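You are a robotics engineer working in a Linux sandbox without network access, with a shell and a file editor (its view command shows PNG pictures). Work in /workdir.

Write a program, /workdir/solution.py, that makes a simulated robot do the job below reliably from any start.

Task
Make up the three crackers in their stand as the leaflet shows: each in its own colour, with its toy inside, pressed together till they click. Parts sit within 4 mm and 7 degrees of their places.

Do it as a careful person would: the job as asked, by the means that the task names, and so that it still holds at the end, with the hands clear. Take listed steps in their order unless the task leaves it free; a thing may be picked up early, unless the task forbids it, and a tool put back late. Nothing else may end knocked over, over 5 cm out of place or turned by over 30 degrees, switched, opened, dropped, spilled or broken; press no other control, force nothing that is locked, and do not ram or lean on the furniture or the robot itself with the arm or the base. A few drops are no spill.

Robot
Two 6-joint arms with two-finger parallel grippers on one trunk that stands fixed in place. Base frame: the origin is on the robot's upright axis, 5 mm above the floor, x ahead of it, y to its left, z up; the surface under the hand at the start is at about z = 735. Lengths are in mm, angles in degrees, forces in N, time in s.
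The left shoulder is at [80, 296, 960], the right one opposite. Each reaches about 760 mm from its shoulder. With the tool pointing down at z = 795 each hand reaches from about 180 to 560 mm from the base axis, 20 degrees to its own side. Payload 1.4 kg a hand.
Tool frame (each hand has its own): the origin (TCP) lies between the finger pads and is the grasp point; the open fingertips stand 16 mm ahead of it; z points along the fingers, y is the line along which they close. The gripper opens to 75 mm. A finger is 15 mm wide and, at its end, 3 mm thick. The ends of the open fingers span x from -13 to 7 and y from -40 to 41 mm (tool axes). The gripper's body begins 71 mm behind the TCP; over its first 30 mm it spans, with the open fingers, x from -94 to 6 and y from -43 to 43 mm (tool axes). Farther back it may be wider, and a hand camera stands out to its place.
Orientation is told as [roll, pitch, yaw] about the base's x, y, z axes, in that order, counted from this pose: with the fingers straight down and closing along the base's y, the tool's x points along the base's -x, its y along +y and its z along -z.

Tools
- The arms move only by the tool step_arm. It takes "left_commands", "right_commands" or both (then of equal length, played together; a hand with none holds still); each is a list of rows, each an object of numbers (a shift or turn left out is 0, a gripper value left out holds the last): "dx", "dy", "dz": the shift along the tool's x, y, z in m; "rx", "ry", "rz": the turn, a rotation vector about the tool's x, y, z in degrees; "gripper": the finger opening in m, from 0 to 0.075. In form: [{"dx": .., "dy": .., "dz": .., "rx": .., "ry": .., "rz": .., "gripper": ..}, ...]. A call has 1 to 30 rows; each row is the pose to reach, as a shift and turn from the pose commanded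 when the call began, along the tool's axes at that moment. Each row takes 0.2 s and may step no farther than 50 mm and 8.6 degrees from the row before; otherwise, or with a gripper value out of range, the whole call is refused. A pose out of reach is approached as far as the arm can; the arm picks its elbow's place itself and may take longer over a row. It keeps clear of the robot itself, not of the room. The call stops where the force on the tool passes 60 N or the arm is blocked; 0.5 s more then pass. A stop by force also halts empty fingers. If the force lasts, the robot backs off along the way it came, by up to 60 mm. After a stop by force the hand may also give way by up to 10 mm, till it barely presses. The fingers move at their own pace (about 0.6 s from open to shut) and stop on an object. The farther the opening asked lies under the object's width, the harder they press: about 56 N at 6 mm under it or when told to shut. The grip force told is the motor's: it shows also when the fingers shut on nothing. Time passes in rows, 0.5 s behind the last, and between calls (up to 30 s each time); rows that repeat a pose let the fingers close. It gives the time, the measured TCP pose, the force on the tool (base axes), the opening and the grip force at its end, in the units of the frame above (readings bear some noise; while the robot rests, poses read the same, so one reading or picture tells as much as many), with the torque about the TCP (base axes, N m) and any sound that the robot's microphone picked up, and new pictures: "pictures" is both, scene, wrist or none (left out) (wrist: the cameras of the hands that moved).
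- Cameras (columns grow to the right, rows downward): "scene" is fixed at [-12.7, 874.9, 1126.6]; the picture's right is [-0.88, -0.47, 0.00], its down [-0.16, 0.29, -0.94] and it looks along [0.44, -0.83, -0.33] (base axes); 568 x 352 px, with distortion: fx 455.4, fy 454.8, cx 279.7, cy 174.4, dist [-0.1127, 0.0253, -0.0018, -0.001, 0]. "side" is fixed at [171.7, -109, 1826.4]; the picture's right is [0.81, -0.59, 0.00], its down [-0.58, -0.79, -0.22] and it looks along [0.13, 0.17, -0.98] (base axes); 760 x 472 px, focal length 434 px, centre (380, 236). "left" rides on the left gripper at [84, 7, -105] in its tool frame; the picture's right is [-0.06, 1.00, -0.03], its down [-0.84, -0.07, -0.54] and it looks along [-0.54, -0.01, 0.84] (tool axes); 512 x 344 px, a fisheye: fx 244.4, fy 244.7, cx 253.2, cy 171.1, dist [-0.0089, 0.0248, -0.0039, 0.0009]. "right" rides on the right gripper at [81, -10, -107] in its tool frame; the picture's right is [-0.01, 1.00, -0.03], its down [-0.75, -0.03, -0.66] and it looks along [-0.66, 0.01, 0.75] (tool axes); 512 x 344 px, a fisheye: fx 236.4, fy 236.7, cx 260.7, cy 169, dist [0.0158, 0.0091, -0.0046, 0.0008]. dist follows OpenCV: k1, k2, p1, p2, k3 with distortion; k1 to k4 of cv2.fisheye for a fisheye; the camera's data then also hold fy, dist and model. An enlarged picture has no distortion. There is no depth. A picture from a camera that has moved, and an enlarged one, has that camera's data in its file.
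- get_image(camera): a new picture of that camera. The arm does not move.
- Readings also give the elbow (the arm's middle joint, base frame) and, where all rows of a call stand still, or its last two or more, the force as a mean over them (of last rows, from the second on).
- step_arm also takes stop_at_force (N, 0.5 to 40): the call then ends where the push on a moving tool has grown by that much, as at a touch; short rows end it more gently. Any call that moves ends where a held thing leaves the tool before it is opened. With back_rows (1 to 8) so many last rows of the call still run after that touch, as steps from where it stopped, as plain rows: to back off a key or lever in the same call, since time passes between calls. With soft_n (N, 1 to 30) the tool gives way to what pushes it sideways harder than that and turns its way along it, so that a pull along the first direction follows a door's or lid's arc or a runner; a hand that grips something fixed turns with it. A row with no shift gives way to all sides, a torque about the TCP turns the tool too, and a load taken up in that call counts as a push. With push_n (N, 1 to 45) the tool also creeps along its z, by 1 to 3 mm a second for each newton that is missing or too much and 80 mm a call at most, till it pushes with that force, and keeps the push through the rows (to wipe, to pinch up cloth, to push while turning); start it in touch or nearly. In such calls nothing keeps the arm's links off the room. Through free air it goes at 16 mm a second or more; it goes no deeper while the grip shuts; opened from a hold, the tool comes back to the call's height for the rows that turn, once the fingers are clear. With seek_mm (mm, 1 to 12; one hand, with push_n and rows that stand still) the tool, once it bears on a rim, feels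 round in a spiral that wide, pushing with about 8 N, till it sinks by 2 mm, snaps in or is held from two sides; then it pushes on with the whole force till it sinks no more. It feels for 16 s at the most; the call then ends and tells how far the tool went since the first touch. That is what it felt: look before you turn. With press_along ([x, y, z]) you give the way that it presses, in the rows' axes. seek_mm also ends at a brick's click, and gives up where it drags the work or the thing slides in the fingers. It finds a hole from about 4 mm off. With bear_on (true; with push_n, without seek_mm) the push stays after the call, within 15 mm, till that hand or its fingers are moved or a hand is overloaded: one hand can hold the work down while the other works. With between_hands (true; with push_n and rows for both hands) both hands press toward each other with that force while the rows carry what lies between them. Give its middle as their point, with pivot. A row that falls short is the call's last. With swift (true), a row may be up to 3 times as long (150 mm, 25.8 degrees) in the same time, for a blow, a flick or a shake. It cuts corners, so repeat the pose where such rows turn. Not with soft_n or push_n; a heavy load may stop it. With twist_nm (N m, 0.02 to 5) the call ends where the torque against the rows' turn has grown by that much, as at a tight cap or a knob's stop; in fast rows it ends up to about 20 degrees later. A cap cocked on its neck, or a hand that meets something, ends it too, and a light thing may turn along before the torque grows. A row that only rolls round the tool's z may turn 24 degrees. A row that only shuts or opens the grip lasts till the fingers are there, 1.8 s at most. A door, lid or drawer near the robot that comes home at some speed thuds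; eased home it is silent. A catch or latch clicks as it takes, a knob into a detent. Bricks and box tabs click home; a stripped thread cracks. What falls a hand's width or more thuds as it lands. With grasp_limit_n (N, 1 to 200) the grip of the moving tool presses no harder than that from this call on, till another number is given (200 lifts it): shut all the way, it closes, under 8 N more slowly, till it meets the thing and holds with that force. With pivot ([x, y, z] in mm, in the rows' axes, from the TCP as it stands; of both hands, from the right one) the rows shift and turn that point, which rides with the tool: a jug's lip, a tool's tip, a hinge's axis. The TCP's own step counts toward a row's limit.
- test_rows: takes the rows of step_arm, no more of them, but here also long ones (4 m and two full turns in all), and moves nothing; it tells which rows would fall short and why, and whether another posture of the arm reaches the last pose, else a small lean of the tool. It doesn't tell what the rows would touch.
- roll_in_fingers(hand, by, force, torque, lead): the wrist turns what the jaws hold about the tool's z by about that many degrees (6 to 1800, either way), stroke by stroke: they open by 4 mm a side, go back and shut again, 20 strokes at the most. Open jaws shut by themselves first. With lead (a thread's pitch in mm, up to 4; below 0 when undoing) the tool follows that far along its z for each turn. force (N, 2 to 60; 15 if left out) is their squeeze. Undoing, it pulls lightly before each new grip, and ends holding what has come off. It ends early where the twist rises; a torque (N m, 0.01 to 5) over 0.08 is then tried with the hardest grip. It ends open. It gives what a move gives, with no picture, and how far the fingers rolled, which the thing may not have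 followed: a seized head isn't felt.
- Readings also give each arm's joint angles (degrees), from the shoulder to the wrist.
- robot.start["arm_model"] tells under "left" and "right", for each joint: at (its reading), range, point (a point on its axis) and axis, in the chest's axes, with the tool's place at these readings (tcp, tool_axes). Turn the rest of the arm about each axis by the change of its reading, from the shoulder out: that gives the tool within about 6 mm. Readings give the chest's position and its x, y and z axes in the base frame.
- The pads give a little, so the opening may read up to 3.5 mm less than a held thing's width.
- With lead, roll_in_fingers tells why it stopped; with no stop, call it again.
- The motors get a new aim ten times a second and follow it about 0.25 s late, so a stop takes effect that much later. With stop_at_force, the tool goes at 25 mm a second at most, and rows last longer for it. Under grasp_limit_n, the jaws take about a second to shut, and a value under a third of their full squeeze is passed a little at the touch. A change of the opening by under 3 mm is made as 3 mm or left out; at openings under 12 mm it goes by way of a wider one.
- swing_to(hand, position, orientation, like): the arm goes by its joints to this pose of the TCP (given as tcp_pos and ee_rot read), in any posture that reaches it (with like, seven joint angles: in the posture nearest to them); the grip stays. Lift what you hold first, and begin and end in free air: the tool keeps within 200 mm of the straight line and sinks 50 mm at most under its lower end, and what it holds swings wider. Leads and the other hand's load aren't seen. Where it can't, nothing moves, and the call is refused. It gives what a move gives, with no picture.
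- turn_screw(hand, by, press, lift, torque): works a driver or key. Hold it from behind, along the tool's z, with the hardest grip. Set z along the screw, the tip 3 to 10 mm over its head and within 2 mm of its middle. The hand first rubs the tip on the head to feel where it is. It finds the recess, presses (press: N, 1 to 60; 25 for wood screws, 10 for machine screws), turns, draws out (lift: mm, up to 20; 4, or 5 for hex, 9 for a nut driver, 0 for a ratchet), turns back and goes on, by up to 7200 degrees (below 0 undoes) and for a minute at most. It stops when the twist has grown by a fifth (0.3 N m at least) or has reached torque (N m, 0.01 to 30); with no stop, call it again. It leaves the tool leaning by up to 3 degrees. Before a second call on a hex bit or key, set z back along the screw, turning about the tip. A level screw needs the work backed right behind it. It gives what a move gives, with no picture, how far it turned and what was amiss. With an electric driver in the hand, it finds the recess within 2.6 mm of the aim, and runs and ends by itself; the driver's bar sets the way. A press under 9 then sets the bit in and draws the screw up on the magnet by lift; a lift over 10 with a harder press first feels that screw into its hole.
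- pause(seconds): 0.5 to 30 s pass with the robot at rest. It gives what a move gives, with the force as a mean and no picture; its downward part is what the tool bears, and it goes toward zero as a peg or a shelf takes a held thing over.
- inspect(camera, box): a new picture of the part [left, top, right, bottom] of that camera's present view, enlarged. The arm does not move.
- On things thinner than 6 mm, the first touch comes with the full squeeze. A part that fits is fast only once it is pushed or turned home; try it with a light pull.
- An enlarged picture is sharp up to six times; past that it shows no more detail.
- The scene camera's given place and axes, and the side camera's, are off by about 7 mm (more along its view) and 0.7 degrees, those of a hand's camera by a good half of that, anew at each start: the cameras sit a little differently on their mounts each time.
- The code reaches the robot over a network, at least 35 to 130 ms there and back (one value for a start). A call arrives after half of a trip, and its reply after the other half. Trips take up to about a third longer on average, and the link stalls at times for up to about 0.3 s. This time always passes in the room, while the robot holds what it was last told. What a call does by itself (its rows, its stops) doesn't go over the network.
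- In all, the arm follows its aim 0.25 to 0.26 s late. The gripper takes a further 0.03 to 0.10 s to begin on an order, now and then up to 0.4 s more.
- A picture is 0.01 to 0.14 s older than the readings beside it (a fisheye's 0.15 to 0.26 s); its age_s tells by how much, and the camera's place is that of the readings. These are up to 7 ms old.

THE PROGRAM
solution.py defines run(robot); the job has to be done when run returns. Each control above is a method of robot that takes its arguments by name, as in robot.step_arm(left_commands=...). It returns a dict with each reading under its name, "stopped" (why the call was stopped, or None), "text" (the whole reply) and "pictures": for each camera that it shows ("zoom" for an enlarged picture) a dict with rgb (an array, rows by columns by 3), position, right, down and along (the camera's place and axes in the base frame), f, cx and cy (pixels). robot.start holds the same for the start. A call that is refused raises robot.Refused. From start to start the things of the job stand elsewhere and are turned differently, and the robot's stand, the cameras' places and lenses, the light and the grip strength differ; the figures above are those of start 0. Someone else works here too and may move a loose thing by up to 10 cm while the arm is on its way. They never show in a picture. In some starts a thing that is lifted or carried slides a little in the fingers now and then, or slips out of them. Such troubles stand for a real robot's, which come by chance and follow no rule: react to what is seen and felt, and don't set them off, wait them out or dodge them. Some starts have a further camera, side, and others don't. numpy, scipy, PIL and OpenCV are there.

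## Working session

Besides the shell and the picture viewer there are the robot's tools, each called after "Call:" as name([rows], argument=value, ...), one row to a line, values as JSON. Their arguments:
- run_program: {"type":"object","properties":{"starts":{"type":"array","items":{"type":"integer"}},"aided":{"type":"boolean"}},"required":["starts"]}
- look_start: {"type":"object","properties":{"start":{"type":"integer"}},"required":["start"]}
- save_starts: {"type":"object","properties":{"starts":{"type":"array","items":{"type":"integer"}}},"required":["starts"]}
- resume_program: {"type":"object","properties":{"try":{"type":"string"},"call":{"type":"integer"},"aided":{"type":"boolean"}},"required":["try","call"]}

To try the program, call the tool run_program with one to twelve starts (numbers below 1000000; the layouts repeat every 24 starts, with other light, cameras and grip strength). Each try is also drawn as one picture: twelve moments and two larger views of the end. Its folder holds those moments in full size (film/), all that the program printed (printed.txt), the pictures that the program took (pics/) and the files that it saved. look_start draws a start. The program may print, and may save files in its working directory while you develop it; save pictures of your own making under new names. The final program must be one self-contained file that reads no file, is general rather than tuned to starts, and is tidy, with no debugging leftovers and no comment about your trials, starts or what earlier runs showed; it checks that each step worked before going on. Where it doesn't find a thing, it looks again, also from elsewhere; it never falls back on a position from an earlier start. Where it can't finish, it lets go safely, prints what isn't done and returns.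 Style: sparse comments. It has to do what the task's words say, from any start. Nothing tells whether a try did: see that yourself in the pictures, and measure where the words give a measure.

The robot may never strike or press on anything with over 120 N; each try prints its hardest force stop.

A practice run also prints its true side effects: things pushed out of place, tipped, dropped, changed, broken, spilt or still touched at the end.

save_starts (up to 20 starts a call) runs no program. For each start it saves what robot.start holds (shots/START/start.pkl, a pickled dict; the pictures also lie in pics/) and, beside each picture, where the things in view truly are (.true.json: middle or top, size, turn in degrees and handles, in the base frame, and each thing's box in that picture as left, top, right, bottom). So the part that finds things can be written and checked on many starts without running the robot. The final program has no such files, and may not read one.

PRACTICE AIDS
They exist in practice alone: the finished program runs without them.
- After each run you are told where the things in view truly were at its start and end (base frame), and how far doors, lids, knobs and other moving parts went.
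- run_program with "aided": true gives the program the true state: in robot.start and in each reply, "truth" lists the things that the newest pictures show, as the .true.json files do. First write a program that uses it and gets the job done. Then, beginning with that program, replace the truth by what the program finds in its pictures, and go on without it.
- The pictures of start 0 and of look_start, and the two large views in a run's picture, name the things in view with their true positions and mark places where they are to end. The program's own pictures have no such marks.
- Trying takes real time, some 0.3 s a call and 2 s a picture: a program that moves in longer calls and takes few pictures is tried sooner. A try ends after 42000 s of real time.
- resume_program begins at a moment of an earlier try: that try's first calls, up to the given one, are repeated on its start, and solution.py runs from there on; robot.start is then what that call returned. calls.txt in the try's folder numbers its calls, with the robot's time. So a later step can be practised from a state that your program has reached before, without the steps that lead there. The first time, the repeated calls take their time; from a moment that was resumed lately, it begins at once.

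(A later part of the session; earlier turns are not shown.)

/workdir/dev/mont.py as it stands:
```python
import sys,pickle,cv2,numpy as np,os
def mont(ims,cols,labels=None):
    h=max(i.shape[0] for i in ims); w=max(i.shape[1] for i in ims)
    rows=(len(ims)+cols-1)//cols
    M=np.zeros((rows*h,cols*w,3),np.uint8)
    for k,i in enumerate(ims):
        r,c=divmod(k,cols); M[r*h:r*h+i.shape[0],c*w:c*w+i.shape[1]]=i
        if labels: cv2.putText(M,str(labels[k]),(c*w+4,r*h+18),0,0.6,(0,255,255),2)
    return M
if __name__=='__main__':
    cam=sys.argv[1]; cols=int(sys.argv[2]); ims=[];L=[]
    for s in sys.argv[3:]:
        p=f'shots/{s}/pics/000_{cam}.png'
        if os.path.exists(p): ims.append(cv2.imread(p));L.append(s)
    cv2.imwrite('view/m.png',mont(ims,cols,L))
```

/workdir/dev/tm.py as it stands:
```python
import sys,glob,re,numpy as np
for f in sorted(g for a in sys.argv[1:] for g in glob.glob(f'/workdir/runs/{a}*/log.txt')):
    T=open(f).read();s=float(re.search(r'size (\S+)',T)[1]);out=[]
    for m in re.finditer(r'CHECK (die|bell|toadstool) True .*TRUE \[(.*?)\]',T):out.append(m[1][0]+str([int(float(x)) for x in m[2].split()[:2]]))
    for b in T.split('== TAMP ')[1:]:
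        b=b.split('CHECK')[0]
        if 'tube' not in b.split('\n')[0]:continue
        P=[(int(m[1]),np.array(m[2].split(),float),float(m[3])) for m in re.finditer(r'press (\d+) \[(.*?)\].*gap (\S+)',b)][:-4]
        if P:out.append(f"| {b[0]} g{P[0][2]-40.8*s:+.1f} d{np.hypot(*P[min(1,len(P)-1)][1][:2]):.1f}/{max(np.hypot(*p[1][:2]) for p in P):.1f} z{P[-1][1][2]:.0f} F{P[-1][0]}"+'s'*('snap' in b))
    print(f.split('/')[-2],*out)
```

```bash
cd /workdir/dev; python sm.py 017; python tm.py 017; grep -h "TEXT" ../runs/017*/log.txt | cut -c1-260 | sed 's/^\[[^]]*\]//' | sort | uniq -c | sort -rn | head -20; grep RESYNC ../runs/017*/log.txt | cut -c1-250 | head -20
```

```text
017_start34  | rFo e | bFo e | gFo e | bell eeee | toad e | die e | rTu e Ts21 | bTu e Ts18 | gTu e Ts21<TOYg@680 1,-2,3> | gCr <R@690><R@694><R@696><R@698><R@700><R@702><R@704><R@706> !!@707 the right arm was stopped: it fell short. send < follow < line < settle < grasp < step < work | gCr <R@765><R@769><R@771><R@773><R@775><R@777><R@779><R@781> !!@782 the right arm was stopped: it fell short. send < follow < line < settle < grasp < step < work | gCr <R@877><R@881><R@883><R@885><R@887><R@889><R@891><R@893> !!@894 the right arm was stopped: it fell short. send < follow < line < settle < grasp < step < work | gCr e(#368 loca 0.48) Ts21 | bCr* e | bCr e Ts21 | rCr e Ts12 !!@1263 All three crackers are made up.  END real 2094 cpu 305 t1835
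017_start36  | gFo  !!@85 the green foot is not where it was. grasp < step < work | gFo ee | bFo e | rFo ee | bell eee | toad e | die* e | die (#224 loca 0.47)e | gTu e Ts21 | bTu <R@660>(#294 loca 0.00)ee Ts15 | rTu (#353 feel 0.35)ee Ts18 | gCr e Ts33 | rCr e Ts42 | bCr* e | bCr e Ts33 !!@1167 All three crackers are made up.  END real 2083 cpu 331 t1678
017_start49  | gFo e | bFo e | rFo e | toad e | bell e | die* e | die e | rTu (#195 loca 0.00)e Ts18 | bTu e Ts15 | gTu* e | gTu ee Ts15 | bCr e Ts9 | gCr e Ts12 | rCr* e | rCr e Ts15 !!@999 All three crackers are made up.  END real 1697 cpu 203 t1419
017_start53  | bFo eee | rFo e | gFo e | toad e | bell e | die e | gTu e Ts15 | bTu (#246 loca 0.00)e Ts15 | rTu e Ts9 | bCr e Ts18 | gCr e Ts21 !!@825 neither hand can take the red crown. step < work !!@881 neither hand can take the red crown. step < work !!@981 neither hand can take the red crown. step < work !!@1073 neither hand can take the red crown. step < work !!@1173 neither hand can take the red crown. step < work !!@1267 Giving up: neither hand can take the red crown. step < work < run !!@1267 Not in place: red crown.  END real 2120 cpu 306 t1982
017_start54  | rFo e | gFo ee | bFo e | bell eee | toad e | die* <R@401> !!@402 the right  10 (right hand): the held thing left the tool. send < follow < travel < set_down < step < work<R@417> | die* e | die ee | gTu e Ts18 | rTu eee Ts18 | bTu e Ts15 | rCr e Ts12 | bCr e Ts12 | gCr e Ts12 !!@1112 All three crackers are made up.  END real 1809 cpu 182 t1502
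017_start57 <R@45> | rFo e | bFo ee | gFo ee | bell (#135 loca 0.00)(#152 loca 0.48)e | die e | bCr* e | gCr* e | gCr* e | gCr* e | gCr* e | gCr* e | gCr* e | gCr* e | gCr* e | gCr* e | gCr* e | gCr* e | gCr* e | gCr* e | gCr* e | gCr* e | gCr* <R@758> !!@759 the right  16 (right hand): the held thing left the tool. send < follow < travel < set_down < step < work | gCr* e | gCr* e | gCr* e | gCr* e | gCr* e | gCr* e | gCr* <R@972>e | gCr* e | gCr* e | gCr* e | gCr* e | gCr* e | gCr* e | gCr* e | gCr* e | gCr* e | gCr* e | gCr* e | gCr* e | gCr* e | gCr* e | gCr* <R@1332> !!@1333 the right  7 (right hand): the held thing left the tool. send < follow < line < lift < step < work | gCr* e | gCr* e | gCr* e | gCr* e END real 2962 cpu 652 t2734
017_start59 <R@48> | gFo e | bFo e | rFo e | bell e | toad e | die e(#167 loca 0.00)ee | gTu (#215 loca 0.31)ee Ts21 | bTu e Ts21 | rTu* e | rTu ee Ts18 | bCr e Ts12 | rCr ee Ts12 | gCr* (#419 gras 0.05) !!@876 the green crown is not where it was. grasp < step < work | gCr* <R@934> !!@935 the right arm was stopped: it fell short. send < follow < travel < grasp < step < work | gCr* e | gCr e Ts12 !!@1133 All three crackers are made up.  END real 2093 cpu 341 t1749
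017_start34 b[0, 1] t[1, 0] d[0, 0] | r g+0.5 d0.4/2.6 z-5 F27s | b g-0.8 d0.4/0.9 z-4 F27s | g g+0.7 d0.9/4.8 z-6 F27s
017_start36 b[0, 0] t[0, 1] d[-1, 0] | g g-0.1 d0.5/1.2 z-3 F27s | b g-0.1 d0.4/2.1 z-4 F27s | r g-0.1 d0.0/2.4 z-1 F27s
017_start49 t[0, 0] b[-1, -1] d[-1, 0] | r g+0.4 d1.4/1.4 z-2 F24s | b g+0.3 d0.4/0.7 z-2 F24s | g g+0.3 d0.2/0.3 z-2 F24s
017_start53 t[1, 0] b[0, -1] d[0, 0] | g g-1.2 d0.1/1.3 z-3 F21s | b g-1.2 d1.7/1.7 z-3 F21s | r g-1.0 d0.1/2.3 z-3 F21s
017_start54 b[0, 0] t[1, 1] d[0, 0] | g g-0.6 d0.9/1.5 z-1 F24s | r g-0.6 d0.4/1.3 z-2 F24s | b g+0.4 d0.6/1.0 z-3 F24s
017_start57 b[1, 0] d[1, 0]
017_start59 b[0, 1] t[0, 0] d[-1, 0] | g g-2.0 d0.1/1.0 z-3 F27s | b g-1.9 d0.1/0.8 z-4 F27s | r g-1.9 d0.8/1.3 z-4 F27s
     14  TEXT right joints allow a turn about the tool's z of: [50.0, -190.0]
     14  TEXT left joints allow a turn about the tool's z of: [190.0, -50.0]
      8  TEXT right joints allow a turn about the tool's z of: [40.0, -80.0]
      8  TEXT left joints allow a turn about the tool's z of: [80.0, -40.0]
      6  TEXT right joints allow a turn about the tool's z of: [40.0, -200.0]
      2  TEXT left joints allow a turn about the tool's z of: [90.0, -40.0]
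      2  TEXT left joints allow a turn about the tool's z of: [70.0, -40.0]
      2  TEXT left joints allow a turn about the tool's z of: [200.0, -40.0]
      1  TEXT stopped in row 7 (right hand): the held thing left the tool; the commanded pose is now the measured one
      1  TEXT stopped in row 16 (right hand): the held thing left the tool; the commanded pose is now the measured one
      1  TEXT stopped in row 10 (right hand): the held thing left the tool; the commanded pose is now the measured one
      1  TEXT right hand out of reach, approached as far as the arm can: row 9 (row 9: the arm would meet the robot's body; short by 14.0 mm and 3.0 degrees)
      1  TEXT right hand out of reach, approached as far as the arm can: row 2 (row 2: the arm would meet the robot's body; short by 9.0 mm and 2.0 degrees)
      1  TEXT right hand out of reach, approached as far as the arm can: row 2 (row 2: the arm would meet the robot's body; short by 8.0 mm and 2.0 degrees)
      1  TEXT right hand out of reach, approached as far as the arm can: row 2 (row 2: the arm would meet the robot's body; short by 10.0 mm and 2.0 degrees)
      1  TEXT right hand out of reach, approached as far as the arm can: row 18 (row 18: the arm would meet the robot's body; short by 9.0 mm and 5.0 degrees)
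      1  TEXT right hand out of reach, approached as far as the arm can: row 11 (row 11: the arm would meet the robot's body; short by 15.0 mm and 4.0 degrees)
../runs/017_start34/log.txt:[690 942s] RESYNC right [-0.   2.   1.2 -1.2 -1.5  4.1] [-57.8  13.3 134.7  44.4 -23.5  93.7] ['travel', 'grasp', 'step', 'work']
../runs/017_start34/log.txt:[694 945s] RESYNC right [ 1.9  3.3  3.4 -4.9 -2.1  6. ] [-57.6  13.4 134.7  44.3 -23.5  93.8] ['line', 'settle', 'grasp', 'step']
../runs/017_start34/log.txt:[696 947s] RESYNC right [ 1.9  3.3  3.2 -4.6 -2.1  6. ] [-57.5  13.5 134.9  44.1 -23.5  93.8] ['line', 'settle', 'grasp', 'step']
../runs/017_start34/log.txt:[698 948s] RESYNC right [ 1.9  3.3  3.2 -4.5 -2.1  6. ] [-57.6  13.5 134.9  44.  -23.5  93.8] ['line', 'settle', 'grasp', 'step']
../runs/017_start34/log.txt:[700 950s] RESYNC right [ 2.   3.3  3.2 -4.5 -2.1  6. ] [-57.6  13.5 134.9  44.  -23.5  93.8] ['line', 'settle', 'grasp', 'step']
../runs/017_start34/log.txt:[702 952s] RESYNC right [ 2.   3.3  3.2 -4.5 -2.1  6. ] [-57.6  13.5 134.9  44.  -23.5  93.8] ['line', 'settle', 'grasp', 'step']
../runs/017_start34/log.txt:[704 954s] RESYNC right [ 1.9  3.2  3.2 -4.5 -2.1  5.9] [-57.5  13.5 134.9  43.9 -23.5  93.8] ['line', 'settle', 'grasp', 'step']
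../runs/017_start34/log.txt:[706 955s] RESYNC right [  5.9   9.3   7.6 -16.5  -3.2  10.1] [-57.6  13.5 134.9  43.9 -23.5  93.8] ['follow', 'line', 'settle', 'grasp', 'step']
../runs/017_start34/log.txt:[765 1063s] RESYNC right [-0.2  1.7  1.4 -1.3 -1.3  3.8] [-57.7  13.5 134.5  44.7 -24.   94.2] ['travel', 'grasp', 'step', 'work']
../runs/017_start34/log.txt:[769 1066s] RESYNC right [ 1.7  3.2  3.7 -5.2 -2.   5.6] [-57.4  13.5 134.5  44.6 -24.   94.3] ['line', 'settle', 'grasp', 'step']
../runs/017_start34/log.txt:[771 1068s] RESYNC right [ 1.8  3.2  3.7 -5.2 -2.   5.6] [-57.3  13.5 134.5  44.6 -24.   94.3] ['line', 'settle', 'grasp', 'step']
../runs/017_start34/log.txt:[773 1070s] RESYNC right [ 1.8  3.2  3.7 -5.2 -2.   5.6] [-57.3  13.5 134.5  44.6 -24.   94.3] ['line', 'settle', 'grasp', 'step']
../runs/017_start34/log.txt:[775 1071s] RESYNC right [ 1.8  3.2  3.7 -5.2 -2.   5.6] [-57.3  13.5 134.5  44.6 -24.   94.3] ['line', 'settle', 'grasp', 'step']
../runs/017_start34/log.txt:[777 1073s] RESYNC right [ 1.8  3.2  3.7 -5.2 -2.   5.6] [-57.3  13.5 134.5  44.6 -24.   94.3] ['line', 'settle', 'grasp', 'step']
../runs/017_start34/log.txt:[779 1075s] RESYNC right [ 1.8  3.2  3.7 -5.2 -2.   5.6] [-57.3  13.5 134.5  44.6 -24.   94.3] ['line', 'settle', 'grasp', 'step']
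../runs/017_start34/log.txt:[781 1077s] RESYNC right [  5.8   9.2   8.1 -17.2  -3.1   9.8] [-57.3  13.5 134.5  44.6 -24.   94.3] ['follow', 'line', 'settle', 'grasp', 'step']
../runs/017_start34/log.txt:[877 1260s] RESYNC right [-0.2  1.9  1.7 -1.2 -1.6  4.4] [-57.4  13.5 134.3  44.5 -23.6  93.8] ['travel', 'grasp', 'step', 'work']
../runs/017_start34/log.txt:[881 1263s] RESYNC right [ 1.7  3.5  3.8 -5.  -2.3  6.3] [-57.3  13.5 134.5  44.3 -23.6  93.9] ['line', 'settle', 'grasp', 'step']
../runs/017_start34/log.txt:[883 1264s] RESYNC right [ 1.8  3.4  3.8 -5.  -2.3  6.3] [-57.3  13.5 134.5  44.3 -23.6  93.9] ['line', 'settle', 'grasp', 'step']
../runs/017_start34/log.txt:[885 1266s] RESYNC right [ 1.8  3.4  3.8 -5.  -2.3  6.3] [-57.3  13.6 134.5  44.3 -23.6  93.9] ['line', 'settle', 'grasp', 'step']
```

```bash
cd /workdir && cat src/p7_plan.py src/p3_arm.py
```

```text
# ---------------------------------------------------------------- choosing grasps

# heights above a part's underside at which it can be gripped, with their cost
GRIP_HEIGHTS = {"foot": {54: 0, 11: 2}, "tube": {68: 0, 52: .3, 36: 1, 20: 2}, "crown": {56: 0, 12: 3},
                "die": {12: 0}, "bell": {16.5: 0}, "toadstool": {15.5: 0}}
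BACK_OFF = 55
CLEAR, GRAZING = 1.2, -2.5
HOVER = {"foot": 45, "toy": 40, "tube": 60, "crown": 40}
DEPTH = {"foot": Stand.SOCKET_DEPTH, "toy": 0, "tube": PLUG, "crown": PLUG}
PUSH_FITS = "tube", "crown"


def grips(thing):
    """Tool poses on an upright thing, in its axes, and their cost."""
    toy = thing.kind == "toy"
    heights = GRIP_HEIGHTS[str(thing) if toy else thing.kind]
    depths = {9: 0} if toy else {1: 0, 8: 1.5}
    sides = np.arange(0, 360, 90) if str(thing) == "die" else [0]
    height, depth, lean, side = lattice(list(heights), list(depths), np.arange(-180, 180, 10), sides).T
    R = spin(Z, side) @ spin(Y, -lean) @ DOWN
    p = Z * (height[:, None] - thing.shape.height / 2) * thing.size - apply(R, np.c_[depth / 3 - 3, 0 * depth, depth])
    return R, p, np.array([heights[h] + depths[d] for h, d in zip(height, depth)])


def turns_of(thing):
    """The orientations in which the thing looks the same."""
    if str(thing) == "die":
        return thing.R[None]
    return thing.R @ spin(Z, heading(thing.R[2]) + np.arange(0, 360, 10))


class Options:
    """For each grip, the cheapest way for an arm to have it on a thing at rest, and to come and go."""

    def __init__(self, room, arm, thing, grip_R, grip_p, wanted=None, rise=40, least=CLEAR, push=0.):
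        self.arm, self.thing = arm, thing
        turns, things = turns_of(thing), room.others(thing) + [thing]
        R, p = turns @ grip_R[:, None], thing.p + apply(turns, grip_p[:, None])
        joints = np.array([arm.solve(R, p + shift) for shift in (0, Z * rise / 2, Z * rise, *(-R[..., 2] * d for d in (18, 36, BACK_OFF)))])
        leeway = arm.leeway(joints).min(0)
        if wanted is not None:
            leeway[~wanted] = -1
        k = np.nonzero(leeway > 3)
        cost, opening = np.full(leeway.shape, np.inf), np.zeros(leeway.shape)
        strain = jacobian(arm.hand, joints[0][k], thing.p)[..., 2] * -push * np.degrees(1) / STIFFNESS
        leeway[k] = np.minimum(leeway[k], arm.leeway(joints[0][k] + strain))
        cost[k] = 12 / np.maximum(leeway[k], 1) + (angle(R[k][..., 2], -Z) / 60) ** 2 + (norm(strain[:, 3:]) / 8) ** 2
        k = np.nonzero(leeway > 3)
        clear = room.gap(arm, joints[0][k], 2 * thing.radius + 7, things) > least
        k, gaps = (k[0][clear], k[1][clear]), np.full(leeway.shape, -9.)
        shut = room.gap(arm, joints[:3, k[0], k[1]], 2 * thing.radius, things[:-1]).min(0)
        for width in 2 * thing.radius + np.array([7, 11, 18]):
            gap = room.gap(arm, joints[[0, 3, 4, 5]][:, k[0], k[1]], width, things).min(0)
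            gap = np.minimum(gap, shut) + width / 1000
            opening[k], gaps[k] = np.where(gap > gaps[k], width, opening[k]), np.maximum(gap, gaps[k])
        cost = np.where(gaps > least, cost + 15 / np.maximum(gaps, 1) + 6 * np.maximum(1 - gaps, 0), np.inf)
        best = np.arange(len(cost)), cost.argmin(1)
        self.cost, self.R, self.p, self.opening, self.gap = cost[best], R[best], p[best], opening[best], gaps[best]


def base_key(kind, colour):
    return STAND if kind == "foot" else ("tube" if kind == "crown" else "foot", colour)


def seat(room, kind, colour):
    """Where a part belongs, from the part that it rests on."""
    part, base = Thing(kind, colour, room.size), room.things[base_key(kind, colour)]
    if kind == "foot":
        point = [(COLOURS.index(colour) - 1) * Stand.PITCH, Stand.SOCKET_Y, 10 - Stand.SOCKET_DEPTH]
    else:
        point = Z * (base.shape.height / 2 - (0 if kind == "toy" else PLUG))
    return part.at(spin(Z, heading(room.things[STAND].R[:, 0])), base.world(point) + Z * part.height / 2)


def rests(room, thing, lying, count=8):
    """Poses in which the thing could be set down on free parts of the mat."""
    points = TABLE[::2, ::2].reshape(-1, 3) + Z * (room.floor + 15)
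    points = points[room.off_mat(points) < -thing.reach - 12 * lying]
    space = room.clearance(room.arms[0], np.c_[points, np.zeros(len(points))][:, None], [], ground=False)
    space = np.min([space, *(other.bulk(points) - 15 * (other.key == STAND) for other in room.others(thing))], 0)
    poses = []
    for _ in range(count):
        if space.max() > (thing.reach if lying else thing.radius) + 8:
            spot = points[space.argmax()]
            space[norm(points - spot) < 70] = 0
            for yaw in np.arange(0, 360, 60 if lying else 120 if str(thing) == "die" else 360) + room.rng.uniform(0, 60):
                poses.append(thing.at(spin(Z, yaw) @ spin(X, thing.lying * lying), spot))
                poses[-1].p[2] = room.floor + poses[-1].stature
    return poses


class Plan:
    """The cheapest grip and arm that serve both to take a thing and to put it somewhere."""

    def __init__(self, takes, puts, grip_cost):
        costs = np.array([take.cost + put.cost + grip_cost for take, put in zip(takes, puts)])
        i, k = np.unravel_index(costs.argmin(), costs.shape)
        self.cost, self.arm, self.thing, self.goal, self.final = costs[i, k], takes[i].arm, takes[i].thing, puts[i].thing, True
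        self.R, self.p, self.opening = takes[i].R[k], takes[i].p[k], takes[i].opening[k]


def cheapest(plans):
    return min(plans, key=lambda plan: plan.cost)


def plan_for(room, thing, least=CLEAR):
    """Take the thing straight to its seat or, where that is awkward, to a rest for a new grip."""
    (grip_R, grip_p, cost), goal = grips(thing), seat(room, *thing.key)
    cost = cost + room.rng.random(len(cost)) * room.mishaps[thing.key]
    takes = [Options(room, arm, thing, grip_R, grip_p, least=least) for arm in room.arms]
    puts = [Options(room, arm, goal, grip_R, grip_p, rise=HOVER[goal.kind]) for arm in room.arms]
    eyes = grip_p + grip_R @ room.arms[0].mount[1] + Z * thing.height / 2
    blind = (thing.kind != "foot") * np.interp(angle(eyes, Z), [10, 28], [9, 0])
    best = Plan(takes, puts, cost + blind)
    for lying, bearable in (False, 16), (True, 40):
        if best.cost > bearable + 10 * room.detours[thing.key]:
            for rest in rests(room, thing, lying, 4 if lying else 8):
                between = [Options(room, take.arm, rest, grip_R, grip_p, np.minimum(take.cost, put.cost) < max(30, take.cost.min() + 5))
                           for take, put in zip(takes, puts)]
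                plan = Plan(takes, between, cost)
                onward = min(Plan(between, puts, cost + blind).cost, room.rng.uniform(45, 65) + 20 * lying)
                plan.cost += onward + 3 + 10 * room.detours[thing.key]
                plan.final = False
                best = cheapest([best, plan])
    return best


def plan_aside(room, thing):
    """Take a thing that is in the way to any free place."""
    grip_R, grip_p, cost = grips(thing)
    takes = [Options(room, arm, thing, grip_R, grip_p) for arm in room.arms]
    plans = [Plan(takes, [Options(room, take.arm, rest, grip_R, grip_p, take.cost < 30) for take in takes], cost)
             for lying in (False, True) for rest in rests(room, thing, lying, 5) if norm(rest.p - thing.p) > 60]
    best = cheapest(plans + [Plan(takes, takes, np.inf)])
    best.final = False
    return best


# ---------------------------------------------------------------- the arms

STIFFNESS = np.radians([80, 80, 80, 11, 10, 10]) * 1000
FRICTION = np.array([.27, .8, .6, .5, .42, .38])
# rows: joint offsets, sag per N m, play, the camera's turn and shift on its bracket, the base's turn and shift
USUAL_ERRORS = np.array([[0, .2, 0, 0, 0, 0], [0, .045, .03, .33, .5, 0], [.15, 0, 0, .08, .1, 0], [0] * 6, [0, -1.1, 0, 0, 0, 0]])
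ERROR_SPREAD = np.array([[.7, .7, .7, 3, 3, 3], [.01, .02, .02, .15, .2, .1], [.04, .02, .02, .05, .05, .05],
                         [.35, .35, .35, 6, 6, 6], [.35, .35, .01, 5, 5, 5]])
# sections of a finger: tool z, least tool x, thickness
FINGER = np.array([(-71, -93, 22), (-56, -93, 22), (-38, -45, 17), (-5, -17, 6), (16, -3, 3)], float)
WIDE_VIEW = [90, 0, 430, 228]


class Trouble(Exception):
    """A step did not work out."""


def jacobian(hand, q, point=None):
    """Shift of a point on the tool, and the tool's turn, for a degree of each joint."""
    _, p, points, axes = chain(hand, q)
    point = p if point is None else point
    return np.concatenate([np.radians(np.cross(axes, point[..., None, :] - points)), axes], -1)


def true_joints(hand, q, slack, errors, strain=0):
    R, _, points, axes = chain(hand, q)
    middles = np.array([points[0], (points[1] + points[2]) / 2, (points[2] + points[3]) / 2,
                        .3 * points[3] + .7 * points[4], points[4] + 35 * R[:, 2], points[4] + 70 * R[:, 2]])
    weights = np.triu(np.tile([0, 14.4, 9.6, 4.6, 3.9, 6.9], (6, 1)))
    load = ((np.cross(weights @ middles - weights.sum(1)[:, None] * points, -Z) * axes).sum(1) + strain) / 1000
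    return q + errors[0] + errors[1] * load + errors[2] * np.r_[slack, np.tanh(load[1:] / .05)]


class Arm:
    """q holds the joint angles as read and aim those last commanded; paths are given in true angles."""

    def __init__(self, robot, hand, sounds):
        self.robot, self.hand, self.lens = robot, hand, robot.start["pictures"][hand]
        self.errors, self.lag = USUAL_ERRORS.copy(), np.array([-FRICTION, FRICTION])
        self.white = np.full(3, 180, np.float32)
        self.q, self.slack, self.strain, self.held, self.sounds, self.still = None, 0., np.zeros(6), None, sounds, True
        self.read(robot.start)
        self.aim = self.q
        (R, p), (camera_R, camera_p) = chain(hand, self.q)[:2], camera_pose(self.lens)
        self.mount = R.T @ camera_R, (camera_p - p) @ R

    def read(self, reply):
        self.reply, side, key = reply, SIDE[self.hand], self.hand + "_"
        q = (np.delete(reply[key + "joint angles"], 2) - [0, 0, 0, 0, 90, 0]) * [side, 1, 1, 1, side, side]
        R, p = chain(self.hand, q)[:2]
        told = Rotation.from_euler("xyz", reply[key + "ee_rot"], degrees=True).as_matrix() @ DOWN
        weight = np.repeat([.3, 1], 3)
        J = jacobian(self.hand, q) * weight
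        q = q + np.linalg.solve(J @ J.T + np.eye(6), J @ (np.r_[reply[key + "tcp_pos"] - p, turn_of(told @ R.T)] * weight))
        if self.q is not None:
            self.slack = np.clip(self.slack - (q - self.q)[0] / USUAL_ERRORS[2, 0], -1, 1)
        self.q, self.gap = q, reply[key + "finger_gap"]
        self.force = np.array(reply.get(key + "mean force", reply[key + "wrist_force"]))
        self.listen(reply)

    def listen(self, reply):
        heard = " ".join(re.findall("heard.*", reply.get("text", ""))).replace("snap", "click")
        self.sounds.update(sound for sound in ("click", "pop", "thud") if sound in heard)
        return reply

    @property
    def joints(self):
        return true_joints(self.hand, self.q, self.slack, self.errors, self.strain)

    @property
    def pose(self):
        return self.forward(self.joints)

    @property
    def load(self):
        """The held thing where it is now."""
        R, p = self.pose
        return self.held.at(R @ self.held.R, p + R @ self.held.p)

    def hold(self, thing):
        R, p = self.pose
        self.held = thing.at(R.T @ thing.R, (thing.p - p) @ R)

    def base(self, errors=None):
        """The turn and shift from where the arm should stand to where it does."""
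        error = (self.errors if errors is None else errors)[4]
        R = turn(error[:3])
        return R, error[3:] + shoulder(self.hand) - R @ shoulder(self.hand)

    def forward(self, joints, errors=None):
        (R, p), (base_R, base_p) = chain(self.hand, joints)[:2], self.base(errors)
        return base_R @ R, p @ base_R.T + base_p

    def solve(self, R, p):
        base_R, base_p = self.base()
        return joints_for(self.hand, base_R.T @ R, (p - base_p) @ base_R)

    def leeway(self, joints):
        """Degrees left to the nearest joint limit, or to a straight elbow."""
        q = joints - self.errors[0]
        return np.nan_to_num(np.minimum(np.minimum(q - LOWEST, HIGHEST - q).min(-1), q[..., 2] - 22), nan=-1)

    def bracket(self, errors=None):
        error = (self.errors if errors is None else errors)[3]
        return turn(error[:3]) @ self.mount[0], self.mount[1] + error[3:]

    def camera(self, joints, errors=None):
        (R, p), (camera_R, camera_p) = self.forward(joints, errors), self.bracket(errors)
        return R @ camera_R, p + R @ camera_p

    def send(self, aims, opening=None, pace=1., **options):
        """Command joint angles, through rows as short as step_arm wants them."""
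        aims = np.vstack([self.aim, np.clip(aims, LOWEST, HIGHEST)])
        fine = []
        for a, b in zip(aims, aims[1:]):
            rate = (b - a) @ jacobian(self.hand, np.linspace(a, b, 5))
            count = int(max(norm(rate[:, :3]).max() / 42, norm(rate[:, 3:]).max() / 7.5) / pace) + 1
            fine.extend(np.linspace(a, b, count + 1)[1:])
        for first in range(0, len(fine), 30):
            part = np.array(fine[first:first + 30])
            (R, p), (Rs, ps) = chain(self.hand, self.aim)[:2], chain(self.hand, part)[:2]
            rows = [dict(zip(("dx", "dy", "dz", "rx", "ry", "rz"), row), **{} if opening is None else
                         {"gripper": float(np.clip(opening, 0, 75)) / 1000})
                    for row in np.c_[(ps - p) @ R / 1000, turn_of(R.T @ Rs)].tolist()]
            self.read(self.robot.step_arm(**{self.hand + "_commands": rows}, **options))
            self.aim, self.still, why = part[-1], abs(part[-1] - self.aim).max() < .5, self.reply["stopped"]
            if why or abs(self.aim - self.q + self.strain / STIFFNESS).max() > (25 if self.strain.any() else 9):
                self.take_up()
                raise Trouble(f"the {self.hand} arm was stopped: {why or 'it fell short'}")

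    def take_up(self):
        """Make the commanded pose the one that the arm is in."""
        self.aim, self.strain, key = self.q, np.zeros(6), self.hand + "_"
        with contextlib.suppress(self.robot.Refused):
            self.read(self.robot.swing_to(hand=self.hand, position=list(self.reply[key + "tcp_pos"]),
                                          orientation=list(self.reply[key + "ee_rot"]), like=list(self.reply[key + "joint angles"])))

    def follow(self, path, **options):
        """Go through joint angles, leading each joint by the lag that its friction has shown."""
        goals = np.atleast_2d(path) - (self.joints - self.q)
        aims, before, lead = [], self.q, np.clip(self.aim - self.q, *self.lag)
        for goal in goals:
            way = np.sign(goal - before) * (abs(goal - before) > .04)
            wanted = np.where(way == 0, .8 * lead + .2 * self.lag.mean(0), np.where(way > 0, *self.lag[::-1]))
            if not aims:
                aims.append(before + .8 * wanted + .2 * self.lag.mean(0))
            before, lead = goal, wanted
            aims.append(goal + lead)
        self.send(aims, **options)
        if abs(self.aim - self.q).max() > 3:
            return self.take_up()
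        self.lag += .6 * np.clip(goals[-1] - self.q, -.6, .6) * [way < 0, way > 0]
        half = np.clip((self.lag[1] - self.lag[0]) / 2, .2 * FRICTION, 3 * FRICTION)
        self.lag = np.clip(self.lag.mean(0), -2.8, 2.8) + [-half, half]

    def line(self, R, p, step=8):
        from_R, from_p = self.pose
        twist = turn_of(R @ from_R.T)
        shares = np.linspace(0, 1, int(max(norm(p - from_p) / step, norm(twist) / 4)) + 2)[1:, None]
        path = self.solve(turn(shares * twist) @ from_R, from_p + shares * (p - from_p))
        if np.isnan(path).any() or self.leeway(path).min() < -2:
            raise Trouble(f"the {self.hand} arm cannot reach there")
        self.follow(path)

    def settle(self, R, p, tolerance, point=np.zeros(3), tries=6):
        """Go straight to a pose, correcting until this point of the tool is near enough."""
        for k in range(tries):
            self.line(R, p)
            now_R, now_p = self.pose
            if norm((now_p - p + (now_R - R) @ point) * [1, 1, .4]) < tolerance + .05 * k:
                break

    def ease(self, R, p):
        """One slow move that may end in a touch, and so teaches nothing about friction."""
        lag = self.lag.copy()
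        self.line(R, p, 1.5)
        self.lag = lag

    def press(self, R, p, point, force):
        """Push down through the point, keeping the tool's axes and its place in plan."""
        strain = force * np.degrees(jacobian(self.hand, self.joints, point)[:, 2])
        miss = self.solve(R, np.r_[p[:2], self.pose[1][2]]) - true_joints(self.hand, self.q, self.slack, self.errors, strain)
        more, self.strain = strain - self.strain, strain
        self.send(np.linspace(self.aim, self.aim + np.nan_to_num(miss) * .5 - more / STIFFNESS, 3)[1:])

    def fingers(self, opening, **options):
        self.send([self.aim] * 3, opening, **options)

    def photo(self, box=WIDE_VIEW):
        if not self.still:
            self.send([self.aim])
        photo = Photo(self.listen(self.robot.inspect(camera=self.hand, box=box))["pictures"]["zoom"])
        photo.arm, photo.q, photo.slack, photo.gap = self, self.q, self.slack, self.gap
        self.register(photo)
        return photo

    def register(self, photo):
        """Give a photo its pose and white, and mask the hand in it."""
        photo.white, (photo.R, photo.p) = self.white, self.bracket()
        pieces = [lattice([-88, 6], [-44, 44], [-92, -62]), lattice([-73, -15], [-30, 30], [-140, -92])]
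        for side, k in itertools.product((-1, 1), range(len(FINGER) - 1)):
            pieces.append(np.vstack([lattice([x - 1.5, 7.5], side * (photo.gap / 2 + np.array([-1, thick + 1.5])), [z + 1])
                                     for z, x, thick in FINGER[k:k + 2]]))
        mask = np.ones(photo.rgb.shape[:2], np.uint8)
        for piece in pieces:
            cv2.fillConvexPoly(mask, cv2.convexHull(photo.project(piece)[0].round().astype(np.int32)), 0)
        photo.free = mask > 0
        photo.R, photo.p = self.camera(true_joints(self.hand, photo.q, photo.slack, self.errors, self.strain))

    def close_up(self, things, margin=10):
        """A photo of just the part of the view that holds the things."""
        points = np.vstack([thing.surface for thing in things])
        R, p = self.camera(self.joints)
        v, lens = (points - p) @ R, self.lens
        v[:, 2] = np.maximum(v[:, 2], 20)
        K = np.array([[lens["f"], 0, lens["cx"]], [0, lens.get("fy", lens["f"]), lens["cy"]], [0, 0, 1]])
        pixels = cv2.fisheye.distortPoints(v[None, :, :2] / v[None, :, 2:], K, np.array(lens["dist"], float))[0]
        size = np.array(lens["rgb"].shape[1::-1])
        half = np.clip(np.ptp(pixels, axis=0).max() / 2 + margin * lens["f"] / norm(v).min(), 20, 130)
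        middle = np.clip((pixels.min(0) + pixels.max(0)) / 2, [half + 30, half], size - [half + 30, half])
        return self.photo(np.r_[middle - half, middle + half].round().astype(int).tolist())
```

```bash
cd /workdir && cat src/p5_room.py; sed -n 1,140p src/p1_geom.py; cat dev/lib.py
```

```text
# ---------------------------------------------------------------- what is where

MAT_THICKNESS = 9
PLUG = 9.8
OTHER_HAND = np.array([(-10, 0, -20, 60), (-44, 0, -80, 75), (30, 0, -120, 30), (92, 0, -120, 40)])


def hand_balls(arm, opening):
    """The hand as balls (x, y, z, radius) in the tool frame, with more margin the farther from the tips."""
    balls = []
    for z in (14.5, 10, 5, 0, -6, -13, -21, -30, -40, -51, -62):
        back, thick = (np.interp(z, FINGER[:, 0], FINGER[:, k]) for k in (1, 2))
        for x in np.linspace(back + thick / 2, 6 - thick / 2, int((6 - back) / max(5, thick)) + 1):
            balls += [(x, side * (opening + thick) / 2, z, thick / 2) for side in (-1, 1)]
    balls += [(x, y, -79, 18) for x, y in lattice(np.linspace(-80, -6, 4), np.linspace(-46, 46, 5))]
    balls += [(-44, 0, z, 36) for z in (-110, -140, -170)] + [(-80, 0, -106, 20)]
    R, p = arm.bracket()
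    camera = np.r_[p - 19 * R[:, 2], 26]
    return np.vstack([balls, camera, np.linspace(np.r_[camera[:3], 12], [0, 0, camera[2], 12], 6)])


def arm_balls(arm, joints):
    _, _, points, axes = chain(arm.hand, joints)
    root, elbow, wrist, knuckle = (points[..., k, :] for k in (1, 2, 3, 4))
    centres = [knuckle, knuckle - 68 * axes[..., 4, :], *np.linspace(wrist, elbow, 6), *np.linspace(elbow, root, 6)[1:]]
    return np.concatenate([np.stack(centres, -2), np.full(joints.shape[:-1] + (len(centres), 1), 50)], -1)


def thing_balls(thing):
    heights = np.linspace(-1, 1, 3) * max(thing.shape.height / 2 - thing.shape.radius / 2, 0)
    return np.c_[thing.world(heights[:, None] * Z), np.full(3, thing.radius * 1.12)]


def placed(balls, R, p):
    centres = balls[:, :3] @ inverse(R) + p[..., None, :]
    return np.concatenate([centres, np.broadcast_to(balls[:, 3:], centres.shape[:-1] + (1,))], -1)


def find_leaflets(points, floor):
    """The slanting leaflets, each as the planes (normals, offsets) that enclose it."""
    rng, leaflets, points = np.random.default_rng(0), [], points[(points[:, 2] > floor + 20) & (points[:, 2] < floor + 270)]
    while len(points) > 25 and len(leaflets) < 2:
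        a, b = points[rng.integers(len(points), size=(2, 3000))]
        fronts = unit(np.cross(b - a, Z))
        normals = -np.sign(fronts[:, :1]) * fronts * .866 + Z / 2
        near = abs(points @ normals.T - (normals * a).sum(1)) < 2
        near &= (norm(points[:, None] - a) < 400) & (abs(fronts[:, 0]) > .5)
        k = (np.where(points[:, 2] > floor + 75, 1, .3) @ near).argmax()
        if (points[near[:, k], 2] > floor + 75).sum() < 7:
            break
        along, front = unit(np.cross(Z, normals[k])), normals[k] @ a[k]
        low, high = np.percentile(points[near[:, k]] @ along, [1.5, 98.5])
        leaflets.append((np.array([normals[k], along, -along, Z]),
                         np.array([front + 1, max(high + 22, low + 400), -min(low - 22, high - 400), floor + 268])))
        points = points[(points @ leaflets[-1][0].T - leaflets[-1][1]).max(1) > 10]
    return leaflets


class Room:
    """The things found so far and everything else that the arms must keep off."""

    def __init__(self, arms):
        self.arms, self.things, self.leaflets, self.clutter = arms, {}, [], None
        self.floor, self.mat, self.size, self.rng = 750., None, 1., np.random.default_rng(0)
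        self.mishaps, self.detours = dict.fromkeys(PARTS, 0), dict.fromkeys(PARTS, 0)

    def add(self, thing):
        self.things[thing.key] = thing
        return thing

    def others(self, thing):
        return [t for t in self.things.values() if t.key != thing.key]

    def ground(self, points):
        """The height of the mat or the table under points."""
        if self.mat is None:
            return np.full(points.shape[:-1], self.floor)
        return self.floor - MAT_THICKNESS * np.clip(self.off_mat(points) / 4 - .5, 0, 1)

    def bed(self, thing, points):
        """The height at which the thing would come to rest at each point."""
        height = self.ground(points)
        for other in self.others(thing):
            if other.key == STAND or (thing.kind, other.kind) == ("toy", "foot") and other.axis[2] > .98:
                over = (abs(other.local(points * [1, 1, 0] + other.p * Z)) < [other.shape.extent(X), other.shape.radius, 9]).all(-1)
                height = np.where(over, other.p[2] + other.height / 2, height)
        return height

    def off_mat(self, points):
        R, middle, half = self.mat
        return (abs((points[..., :2] - middle) @ R) - half).max(-1)

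    def nearness(self, points):
        """1 on the mat and less away from it, where other work lies about."""
        return 1. if self.mat is None else 1 / (1 + (np.maximum(self.off_mat(points), 0) / 220) ** 2)

    def clearance(self, arm, balls, things=None, ground=True):
        """The least gap between each set of balls and the room."""
        points, radii = balls[..., :3], balls[..., 3]
        gaps = box_distance(points - [0, 0, 450], np.array([140, 400, 450]))
        if ground:
            gaps = np.minimum(gaps, points[..., 2] - self.ground(points))
        for normals, offsets in self.leaflets:
            gaps = np.minimum(gaps, (points @ normals.T - offsets).max(-1))
        other = self.arms[arm is self.arms[0]]
        for ball in np.vstack([arm_balls(other, other.joints), placed(OTHER_HAND, *other.pose)]):
            gaps = np.minimum(gaps, norm(points - ball[:3]) - ball[3])
        for thing in self.things.values() if things is None else things:
            near = norm(points - thing.p) < thing.reach + radii + 30
            gaps[near] = np.minimum(gaps[near], thing.bulk(points[near]))
        if self.clutter is not None:
            low = points[..., 2] - radii < self.floor + 100
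            gaps[low] = np.minimum(gaps[low], self.clutter.query(points[low], distance_upper_bound=60)[0])
        return (gaps - radii).min(-1)

    def gap(self, arm, joints, opening, things=None, load=None):
        """The clearance of the arm, and of a load given in the tool frame, at each set of joint angles."""
        balls = np.vstack([hand_balls(arm, opening)] + ([thing_balls(load)] if load else []))
        balls = np.concatenate([placed(balls, *arm.forward(joints)), arm_balls(arm, joints)[..., :8, :]], -2)
        return self.clearance(arm, balls, things)

    def viewpoint(self, arm, things, elevation, eyes=(), balls=np.zeros((0, 4)), keep_off=np.zeros((0, 4))):
        """Joint angles for a clear view of the things, at right angles in plan to the views from the other eyes."""
        points = np.vstack([thing.surface[::4] for thing in things])
        middle, others = points.mean(0), [t for t in self.things.values() if all(t.key != thing.key for thing in things)]
        q = self.rng.uniform([-80, -50, 30, -60, -80, -105], [80, 70, 150, 80, 80, 105], (120000, 6))
        q[:, 0] += heading(middle - shoulder(arm.hand))
        R, p = arm.camera(q)
        aside, cost = angle(R @ [0, -.25, 1], middle - p), norm(middle - p) / 130 + norm(q - arm.joints) / 300
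        cost += (aside / 25) ** 2 + ((90 - angle(p - middle, Z) - elevation) / 22) ** 2
        for eye in eyes:
            cost += 2.5 * np.cos(np.radians(heading(p - middle) - heading(eye - middle))) ** 2
        k = np.flatnonzero((aside < 30) & (abs(angle(R @ [0, 1, .25], middle - p) - 90) < 13) & (arm.leeway(q) > 4))
        k = k[np.argsort(cost[k])[:2500]]
        k = k[self.gap(arm, q[k], arm.gap) > 35]
        own = np.concatenate([placed(OTHER_HAND, *arm.forward(q[k])), arm_balls(arm, q[k])], 1)
        k = k[(norm(own[:, :, None, :3] - keep_off[:, :3]) - own[:, :, None, 3] - keep_off[:, 3] > 30).all((1, 2))][:120]
        if not len(k):
            raise Trouble(f"the {arm.hand} hand has no view of the {things[0]}")
        fingers = placed(hand_balls(arm, 75)[:-7], *arm.forward(q[k]))
        hidden = np.array([screened(points, eye, others, np.vstack([balls, own])).mean() for eye, own in zip(p[k], fingers)])
        return q[k[(cost[k] + 7 * hidden).argmin()]]

    def route(self, arm, goal, opening):
        """Joint angles to pass through on a clear way to the goal."""
        rng, ends = self.rng, np.array([arm.joints, goal])
        (R, p), end_gaps = arm.forward(ends), self.gap(arm, ends, opening, load=arm.held)
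        nodes = [arm.solve(R, p + Z * up - unit((p - shoulder(arm.hand)) * [1, 1, 0]) * back)
                 for up, back in ((50, 0), (110, 0), (60, 60), (120, 80), (200, 60), (140, 200), (240, 200))]
        for margin, (spread, count) in itertools.product((25, 15, 8), ((18, 150), (30, 40), (40, 90))):
            q = np.vstack(nodes + [ends[0] + rng.random((count, 1)) * (ends[1] - ends[0]) + rng.normal(0, spread, (count, 6))])
            q = q[arm.leeway(q) > 3]
            q = np.vstack([ends, q[self.gap(arm, q, opening, load=arm.held) > margin]])
            marks = np.c_[arm.forward(q)[1], q * [3, 3, 2, 2, 2, 1]]
            lengths, checked = norm(marks[:, None] - marks) + 40, set()
            for _ in range(250):
                before = dijkstra(lengths, indices=1, return_predecessors=True)[1]
                way = [0]
                while before[way[-1]] >= 0:
                    way.append(before[way[-1]])
                for a, b in set(zip(way, way[1:])) - checked:
                    path = np.linspace(q[a], q[b], int(lengths[a, b] / 14))
                    away = norm(np.c_[arm.forward(path)[1], path][:, None] - np.c_[p, ends])
                    if (self.gap(arm, path, opening, load=arm.held) < np.minimum((end_gaps - 2 + away / 8).min(1), margin)).any():
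                        lengths[a, b] = lengths[b, a] = 0
                        break
                    checked.add((a, b))
                else:
                    if way[-1] == 1:
                        return q[way[1:]]
                    break
        raise Trouble(f"no clear way for the {arm.hand} arm")
"""Make up three crackers in their stand: feet, toys, tubes, crowns. Millimetres, degrees, newtons."""
import contextlib
import functools
import itertools
import re

import cv2
import numpy as np
from scipy import ndimage, sparse
from scipy.linalg import block_diag
from scipy.sparse.csgraph import connected_components, dijkstra
from scipy.spatial import cKDTree
from scipy.spatial.transform import Rotation

X, Y, Z = np.eye(3)
COLOURS = ("red", "green", "blue")
TOYS = {"red": "die", "green": "bell", "blue": "toadstool"}
STAND = ("stand", "")
PARTS = list(itertools.product(("foot", "toy", "tube", "crown"), COLOURS))


# ---------------------------------------------------------------- geometry

def norm(v):
    return np.sqrt(np.einsum("...i,...i", v, v))


def unit(v):
    v = np.asarray(v, float)
    return v / np.maximum(norm(v), 1e-9)[..., None]


def turn(vector):
    vector = np.array(vector, float)
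    return Rotation.from_rotvec(vector.reshape(-1, 3), degrees=True).as_matrix().reshape(vector.shape + (3,))


def spin(axis, angle):
    return turn(np.asarray(angle, float)[..., None] * axis)


def turn_of(R):
    return Rotation.from_matrix(R).as_rotvec(degrees=True)


def apply(R, v):
    return np.einsum("...ij,...j->...i", R, v)


def inverse(R):
    return np.swapaxes(R, -1, -2)


def angle(a, b):
    return np.degrees(np.arccos(np.clip(np.sum(unit(a) * unit(b), -1), -1, 1)))


def align(a, b):
    """The shortest turn that takes direction a to b."""
    axis = np.cross(a, b)
    return spin(unit(axis if norm(axis) > 1e-9 else np.cross(a, [.6, .8, 0])), angle(a, b))


def ring(degrees):
    a = np.radians(degrees)
    return np.stack([np.cos(a), np.sin(a), np.zeros_like(a)], -1)


def heading(v):
    return np.degrees(np.arctan2(v[..., 1], v[..., 0]))


def lattice(*axes):
    return np.stack(np.meshgrid(*axes, indexing="ij"), -1).reshape(-1, len(axes)).astype(float)


# ---------------------------------------------------------------- arm kinematics

SIDE = {"left": -1, "right": 1}
DOWN = np.diag([-1., 1, -1])
TOOL = np.array([44, 0, 166.3])
LOWEST = np.array([-148, -88, 2, -88, -88, -118.])
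HIGHEST = np.array([148, 118, 175, 88, 88, 118.])


def shoulder(hand):
    return np.array([60, -300 * SIDE[hand], 960.])


def chain(hand, q):
    """Tool axes, tool point, and a point on and the axis of each joint."""
    q = np.asarray(q, float)
    swing = spin(Z, q[..., 0])
    pitch = np.cumsum(q[..., 1:4] - [0, 90, 90], -1)
    upper, fore, palm = (swing @ spin(Y, pitch[..., i]) for i in range(3))
    root = shoulder(hand) + swing @ [20, 0, 0]
    elbow = root + upper @ [0, 0, 264]
    wrist = elbow + fore @ [245, 0, 60]
    knuckle = wrist + palm @ [0, 0, -74]
    bent = palm @ DOWN @ spin(X, q[..., 4])
    R = bent @ spin(Z, q[..., 5])
    across = swing[..., 1]
    return (R, knuckle + R @ TOOL,
            np.stack([root * 0 + shoulder(hand), root, elbow, wrist, knuckle, knuckle], -2),
            np.stack([swing[..., 2], across, across, across, bent[..., 0], R[..., 2]], -2))


def joints_for(hand, R, p):
    """Joint angles for tool poses; NaN where the arm is too short."""
    v = p - R @ TOOL - shoulder(hand)
    M = inverse(spin(Z, heading(v))) @ R
    pitch = np.arctan2(M[..., 0, 2], M[..., 2, 2]) % (2 * np.pi)
    out = norm(v[..., :2]) - 20 - 74 * np.sin(pitch)
    up = v[..., 2] - 74 * np.cos(pitch)
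    fore = np.hypot(245, 60)
    cosine = (out ** 2 + up ** 2 - 264 ** 2 - fore ** 2) / (2 * 264 * fore)
    bend = np.arccos(np.where(abs(cosine) < 1, cosine, np.nan))
    lift = np.arctan2(out, up) - np.arctan2(fore * np.sin(bend), 264 + fore * cosine)
    elbow = bend + np.arctan2(60, 245)
    return np.degrees(np.stack([np.radians(heading(v)), lift, elbow, pitch - lift - elbow,
                                -np.arcsin(np.clip(M[..., 1, 2], -1, 1)),
                                np.arctan2(M[..., 1, 0], M[..., 1, 1])], -1))


# ---------------------------------------------------------------- shapes, at nominal size

class Shape:
    """A solid about its middle, z up as assembled: distance(), paint() and the curves() that can show as edges."""
    DEPTHS = np.r_[-88:-4:1.5, -4:4:.33, 4:60:2].astype(np.float32)
    BEARINGS = unit(lattice(*[np.linspace(-1, 1, 6)] * 3))

    def aspects(self):
        """Surface points, their paints, and how squarely each is seen from each of the bearings."""
        points, normals = self.skin(100)
        paints = self.paint(points)
        paths = (points + normals)[:, None] + self.BEARINGS[:, None, None] * np.arange(2, 70, 3)[:, None]
        squareness = np.maximum(self.BEARINGS @ normals.T - .15, 0) * (self.distance(paths).min(2) > 0)
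        keep = ~np.isin(paints, (SHADED, CARD))
        return points[keep], paints[keep], squareness[:, keep]
import os;os.environ["OPENBLAS_NUM_THREADS"]="1"
import glob,sys,pickle,os,time
for _f in sorted(glob.glob('/workdir/src/p*.py')): exec(compile(open(_f).read(),_f,'exec'))
from mont import mont
np.set_printoptions(precision=2,suppress=True,linewidth=170)
def draw(ph,things,span=None,others=()):
    im=np.clip((ph.rgb/ph.white*.72)**.8*255,0,255).astype(np.uint8)[:,:,::-1].copy()
    im[~ph.free]=im[~ph.free]//2+[60,0,60]
    for t in things:
        P,N,d,w=find_edges(t,ph,span or 1,[o for o in others if o is not t])
        for u,k in zip(ph.project(P)[0],((w>.2)&(abs(d)<.45*(span or 1))).any(1)): cv2.circle(im,tuple(np.round(u).astype(int).tolist()),2,(255,255,0) if k else (255,0,255),-1)
    return im
def show(ims,cols,sc=1,labels=None,name='m'):
    if sc!=1: ims=[cv2.resize(i,None,fx=sc,fy=sc,interpolation=cv2.INTER_AREA) for i in ims]
    cv2.imwrite(f'/workdir/view/{name}.png',mont(ims,cols,labels))
class Replay:
    def __init__(s,run): s.L=pickle.load(open(f'/workdir/runs/{run}/log.pkl','rb'));s.start=s.L[0][2]
    def inspect(s,**k): return s.cur
def replay(run):
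    rb=Replay(run);arms=[Arm(rb,h,set()) for h in SIDE];P=[];T={}
    for n,k,o in rb.L:
        for t in o.get('truth') or []:T.setdefault(t['name'],t)
        if 'left_tcp_pos' in o:
            for a in arms:a.read(o)
        if n=='inspect' and k['camera'] in SIDE:
            rb.cur=o;ph=arms[k['camera']=='right'].photo(k['box']);ph.box=k['box'];P.append(ph)
    return arms,P,T
S6=[0,1,2,3,5,6,7,8,9,10,11,36]
def tname(kind,c): return 'cracker stand' if kind=='stand' else {'red':'wooden die','green':'little brass bell','blue':'toy toadstool'}[c] if kind=='toy' else f'{c} cracker {kind}'
KEYS=[('stand','')]+[(k,c) for k in('foot','toy','tube','crown') for c in COLOURS]
def tthings(T,k,c):
    t=T.get(tname(k,c));s=T['cracker stand']['size'][0]/260
    return [] if t is None else [Thing(k,c,s,spin(Z,t['yaw'])@spin(X,g*t['tilt']),np.array(t['centre'],float)) for g in((1,-1) if t['tilt'] else (1,))]
def cached(s):
    arms,P,T,pts=pickle.load(open(f'/tmp/c{s}.pkl','rb'));R,t=pickle.load(open(f'/tmp/al{s}.pkl','rb'));W=[p for p in P if p.box==WIDE_VIEW]
    for a in arms:a.white=find_white([p for p in W if p.arm is a])
    for p in P:p.white=p.arm.white
    true=lambda k:[x.at(R.T@x.R,(x.p-t)@R) for x in tthings(T,*k)]
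    return arms,P,W,T,pts,true
def crop(ph,p,r,n=96,img=None):
    u,d=ph.project(p);h=r*ph.f/d
    im=np.clip((ph.rgb/ph.white*.72)**.8*255,0,255).astype(np.uint8)[:,:,::-1] if img is None else img
    return cv2.warpAffine(im,np.array([[2*h/n,0,u[0]-h],[0,2*h/n,u[1]-h]]),(n,n),flags=cv2.INTER_CUBIC|cv2.WARP_INVERSE_MAP)
def mk(t): return Thing(*t)
def mkph(run,d):
    im=cv2.imread(f'/workdir/runs/{run}/p{d["id"]:03d}.png',-1);p=Photo.__new__(Photo);p.rgb=im[:,:,2::-1].copy();p.free=im[:,:,3]>230;p.__dict__.update(d);return p
def fits(run): return pickle.load(open(f'/workdir/runs/{run}/fits.pkl','rb'))
def getfit(run,i,F=None):
    who,t,P,O,a,k,r,s=(F or fits(run))[i];r=mk(r);r.support=s;return who,mk(t),[mkph(run,p) for p in P],[mk(o) for o in O],a,k,r
def state(run,n):
    d=pickle.load(open(f'/workdir/runs/{run}/state{n:02d}.pkl','rb'));arms=[]
    for v in d['arms']:a=Arm.__new__(Arm);a.__dict__.update(v);a.held=a.held and mk(a.held);arms.append(a)
    room=Room(arms);room.__dict__.update(d['room']);[room.add(mk(t)) for t in d['things']];job=Job.__new__(Job);job.arms,job.room,job.done=arms,room,d['done'];job.clicked=d.get('clicked',set());job.sounds=set();job.click_force=12
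    return job,[mkph(run,p) for p in d['photos']]
```

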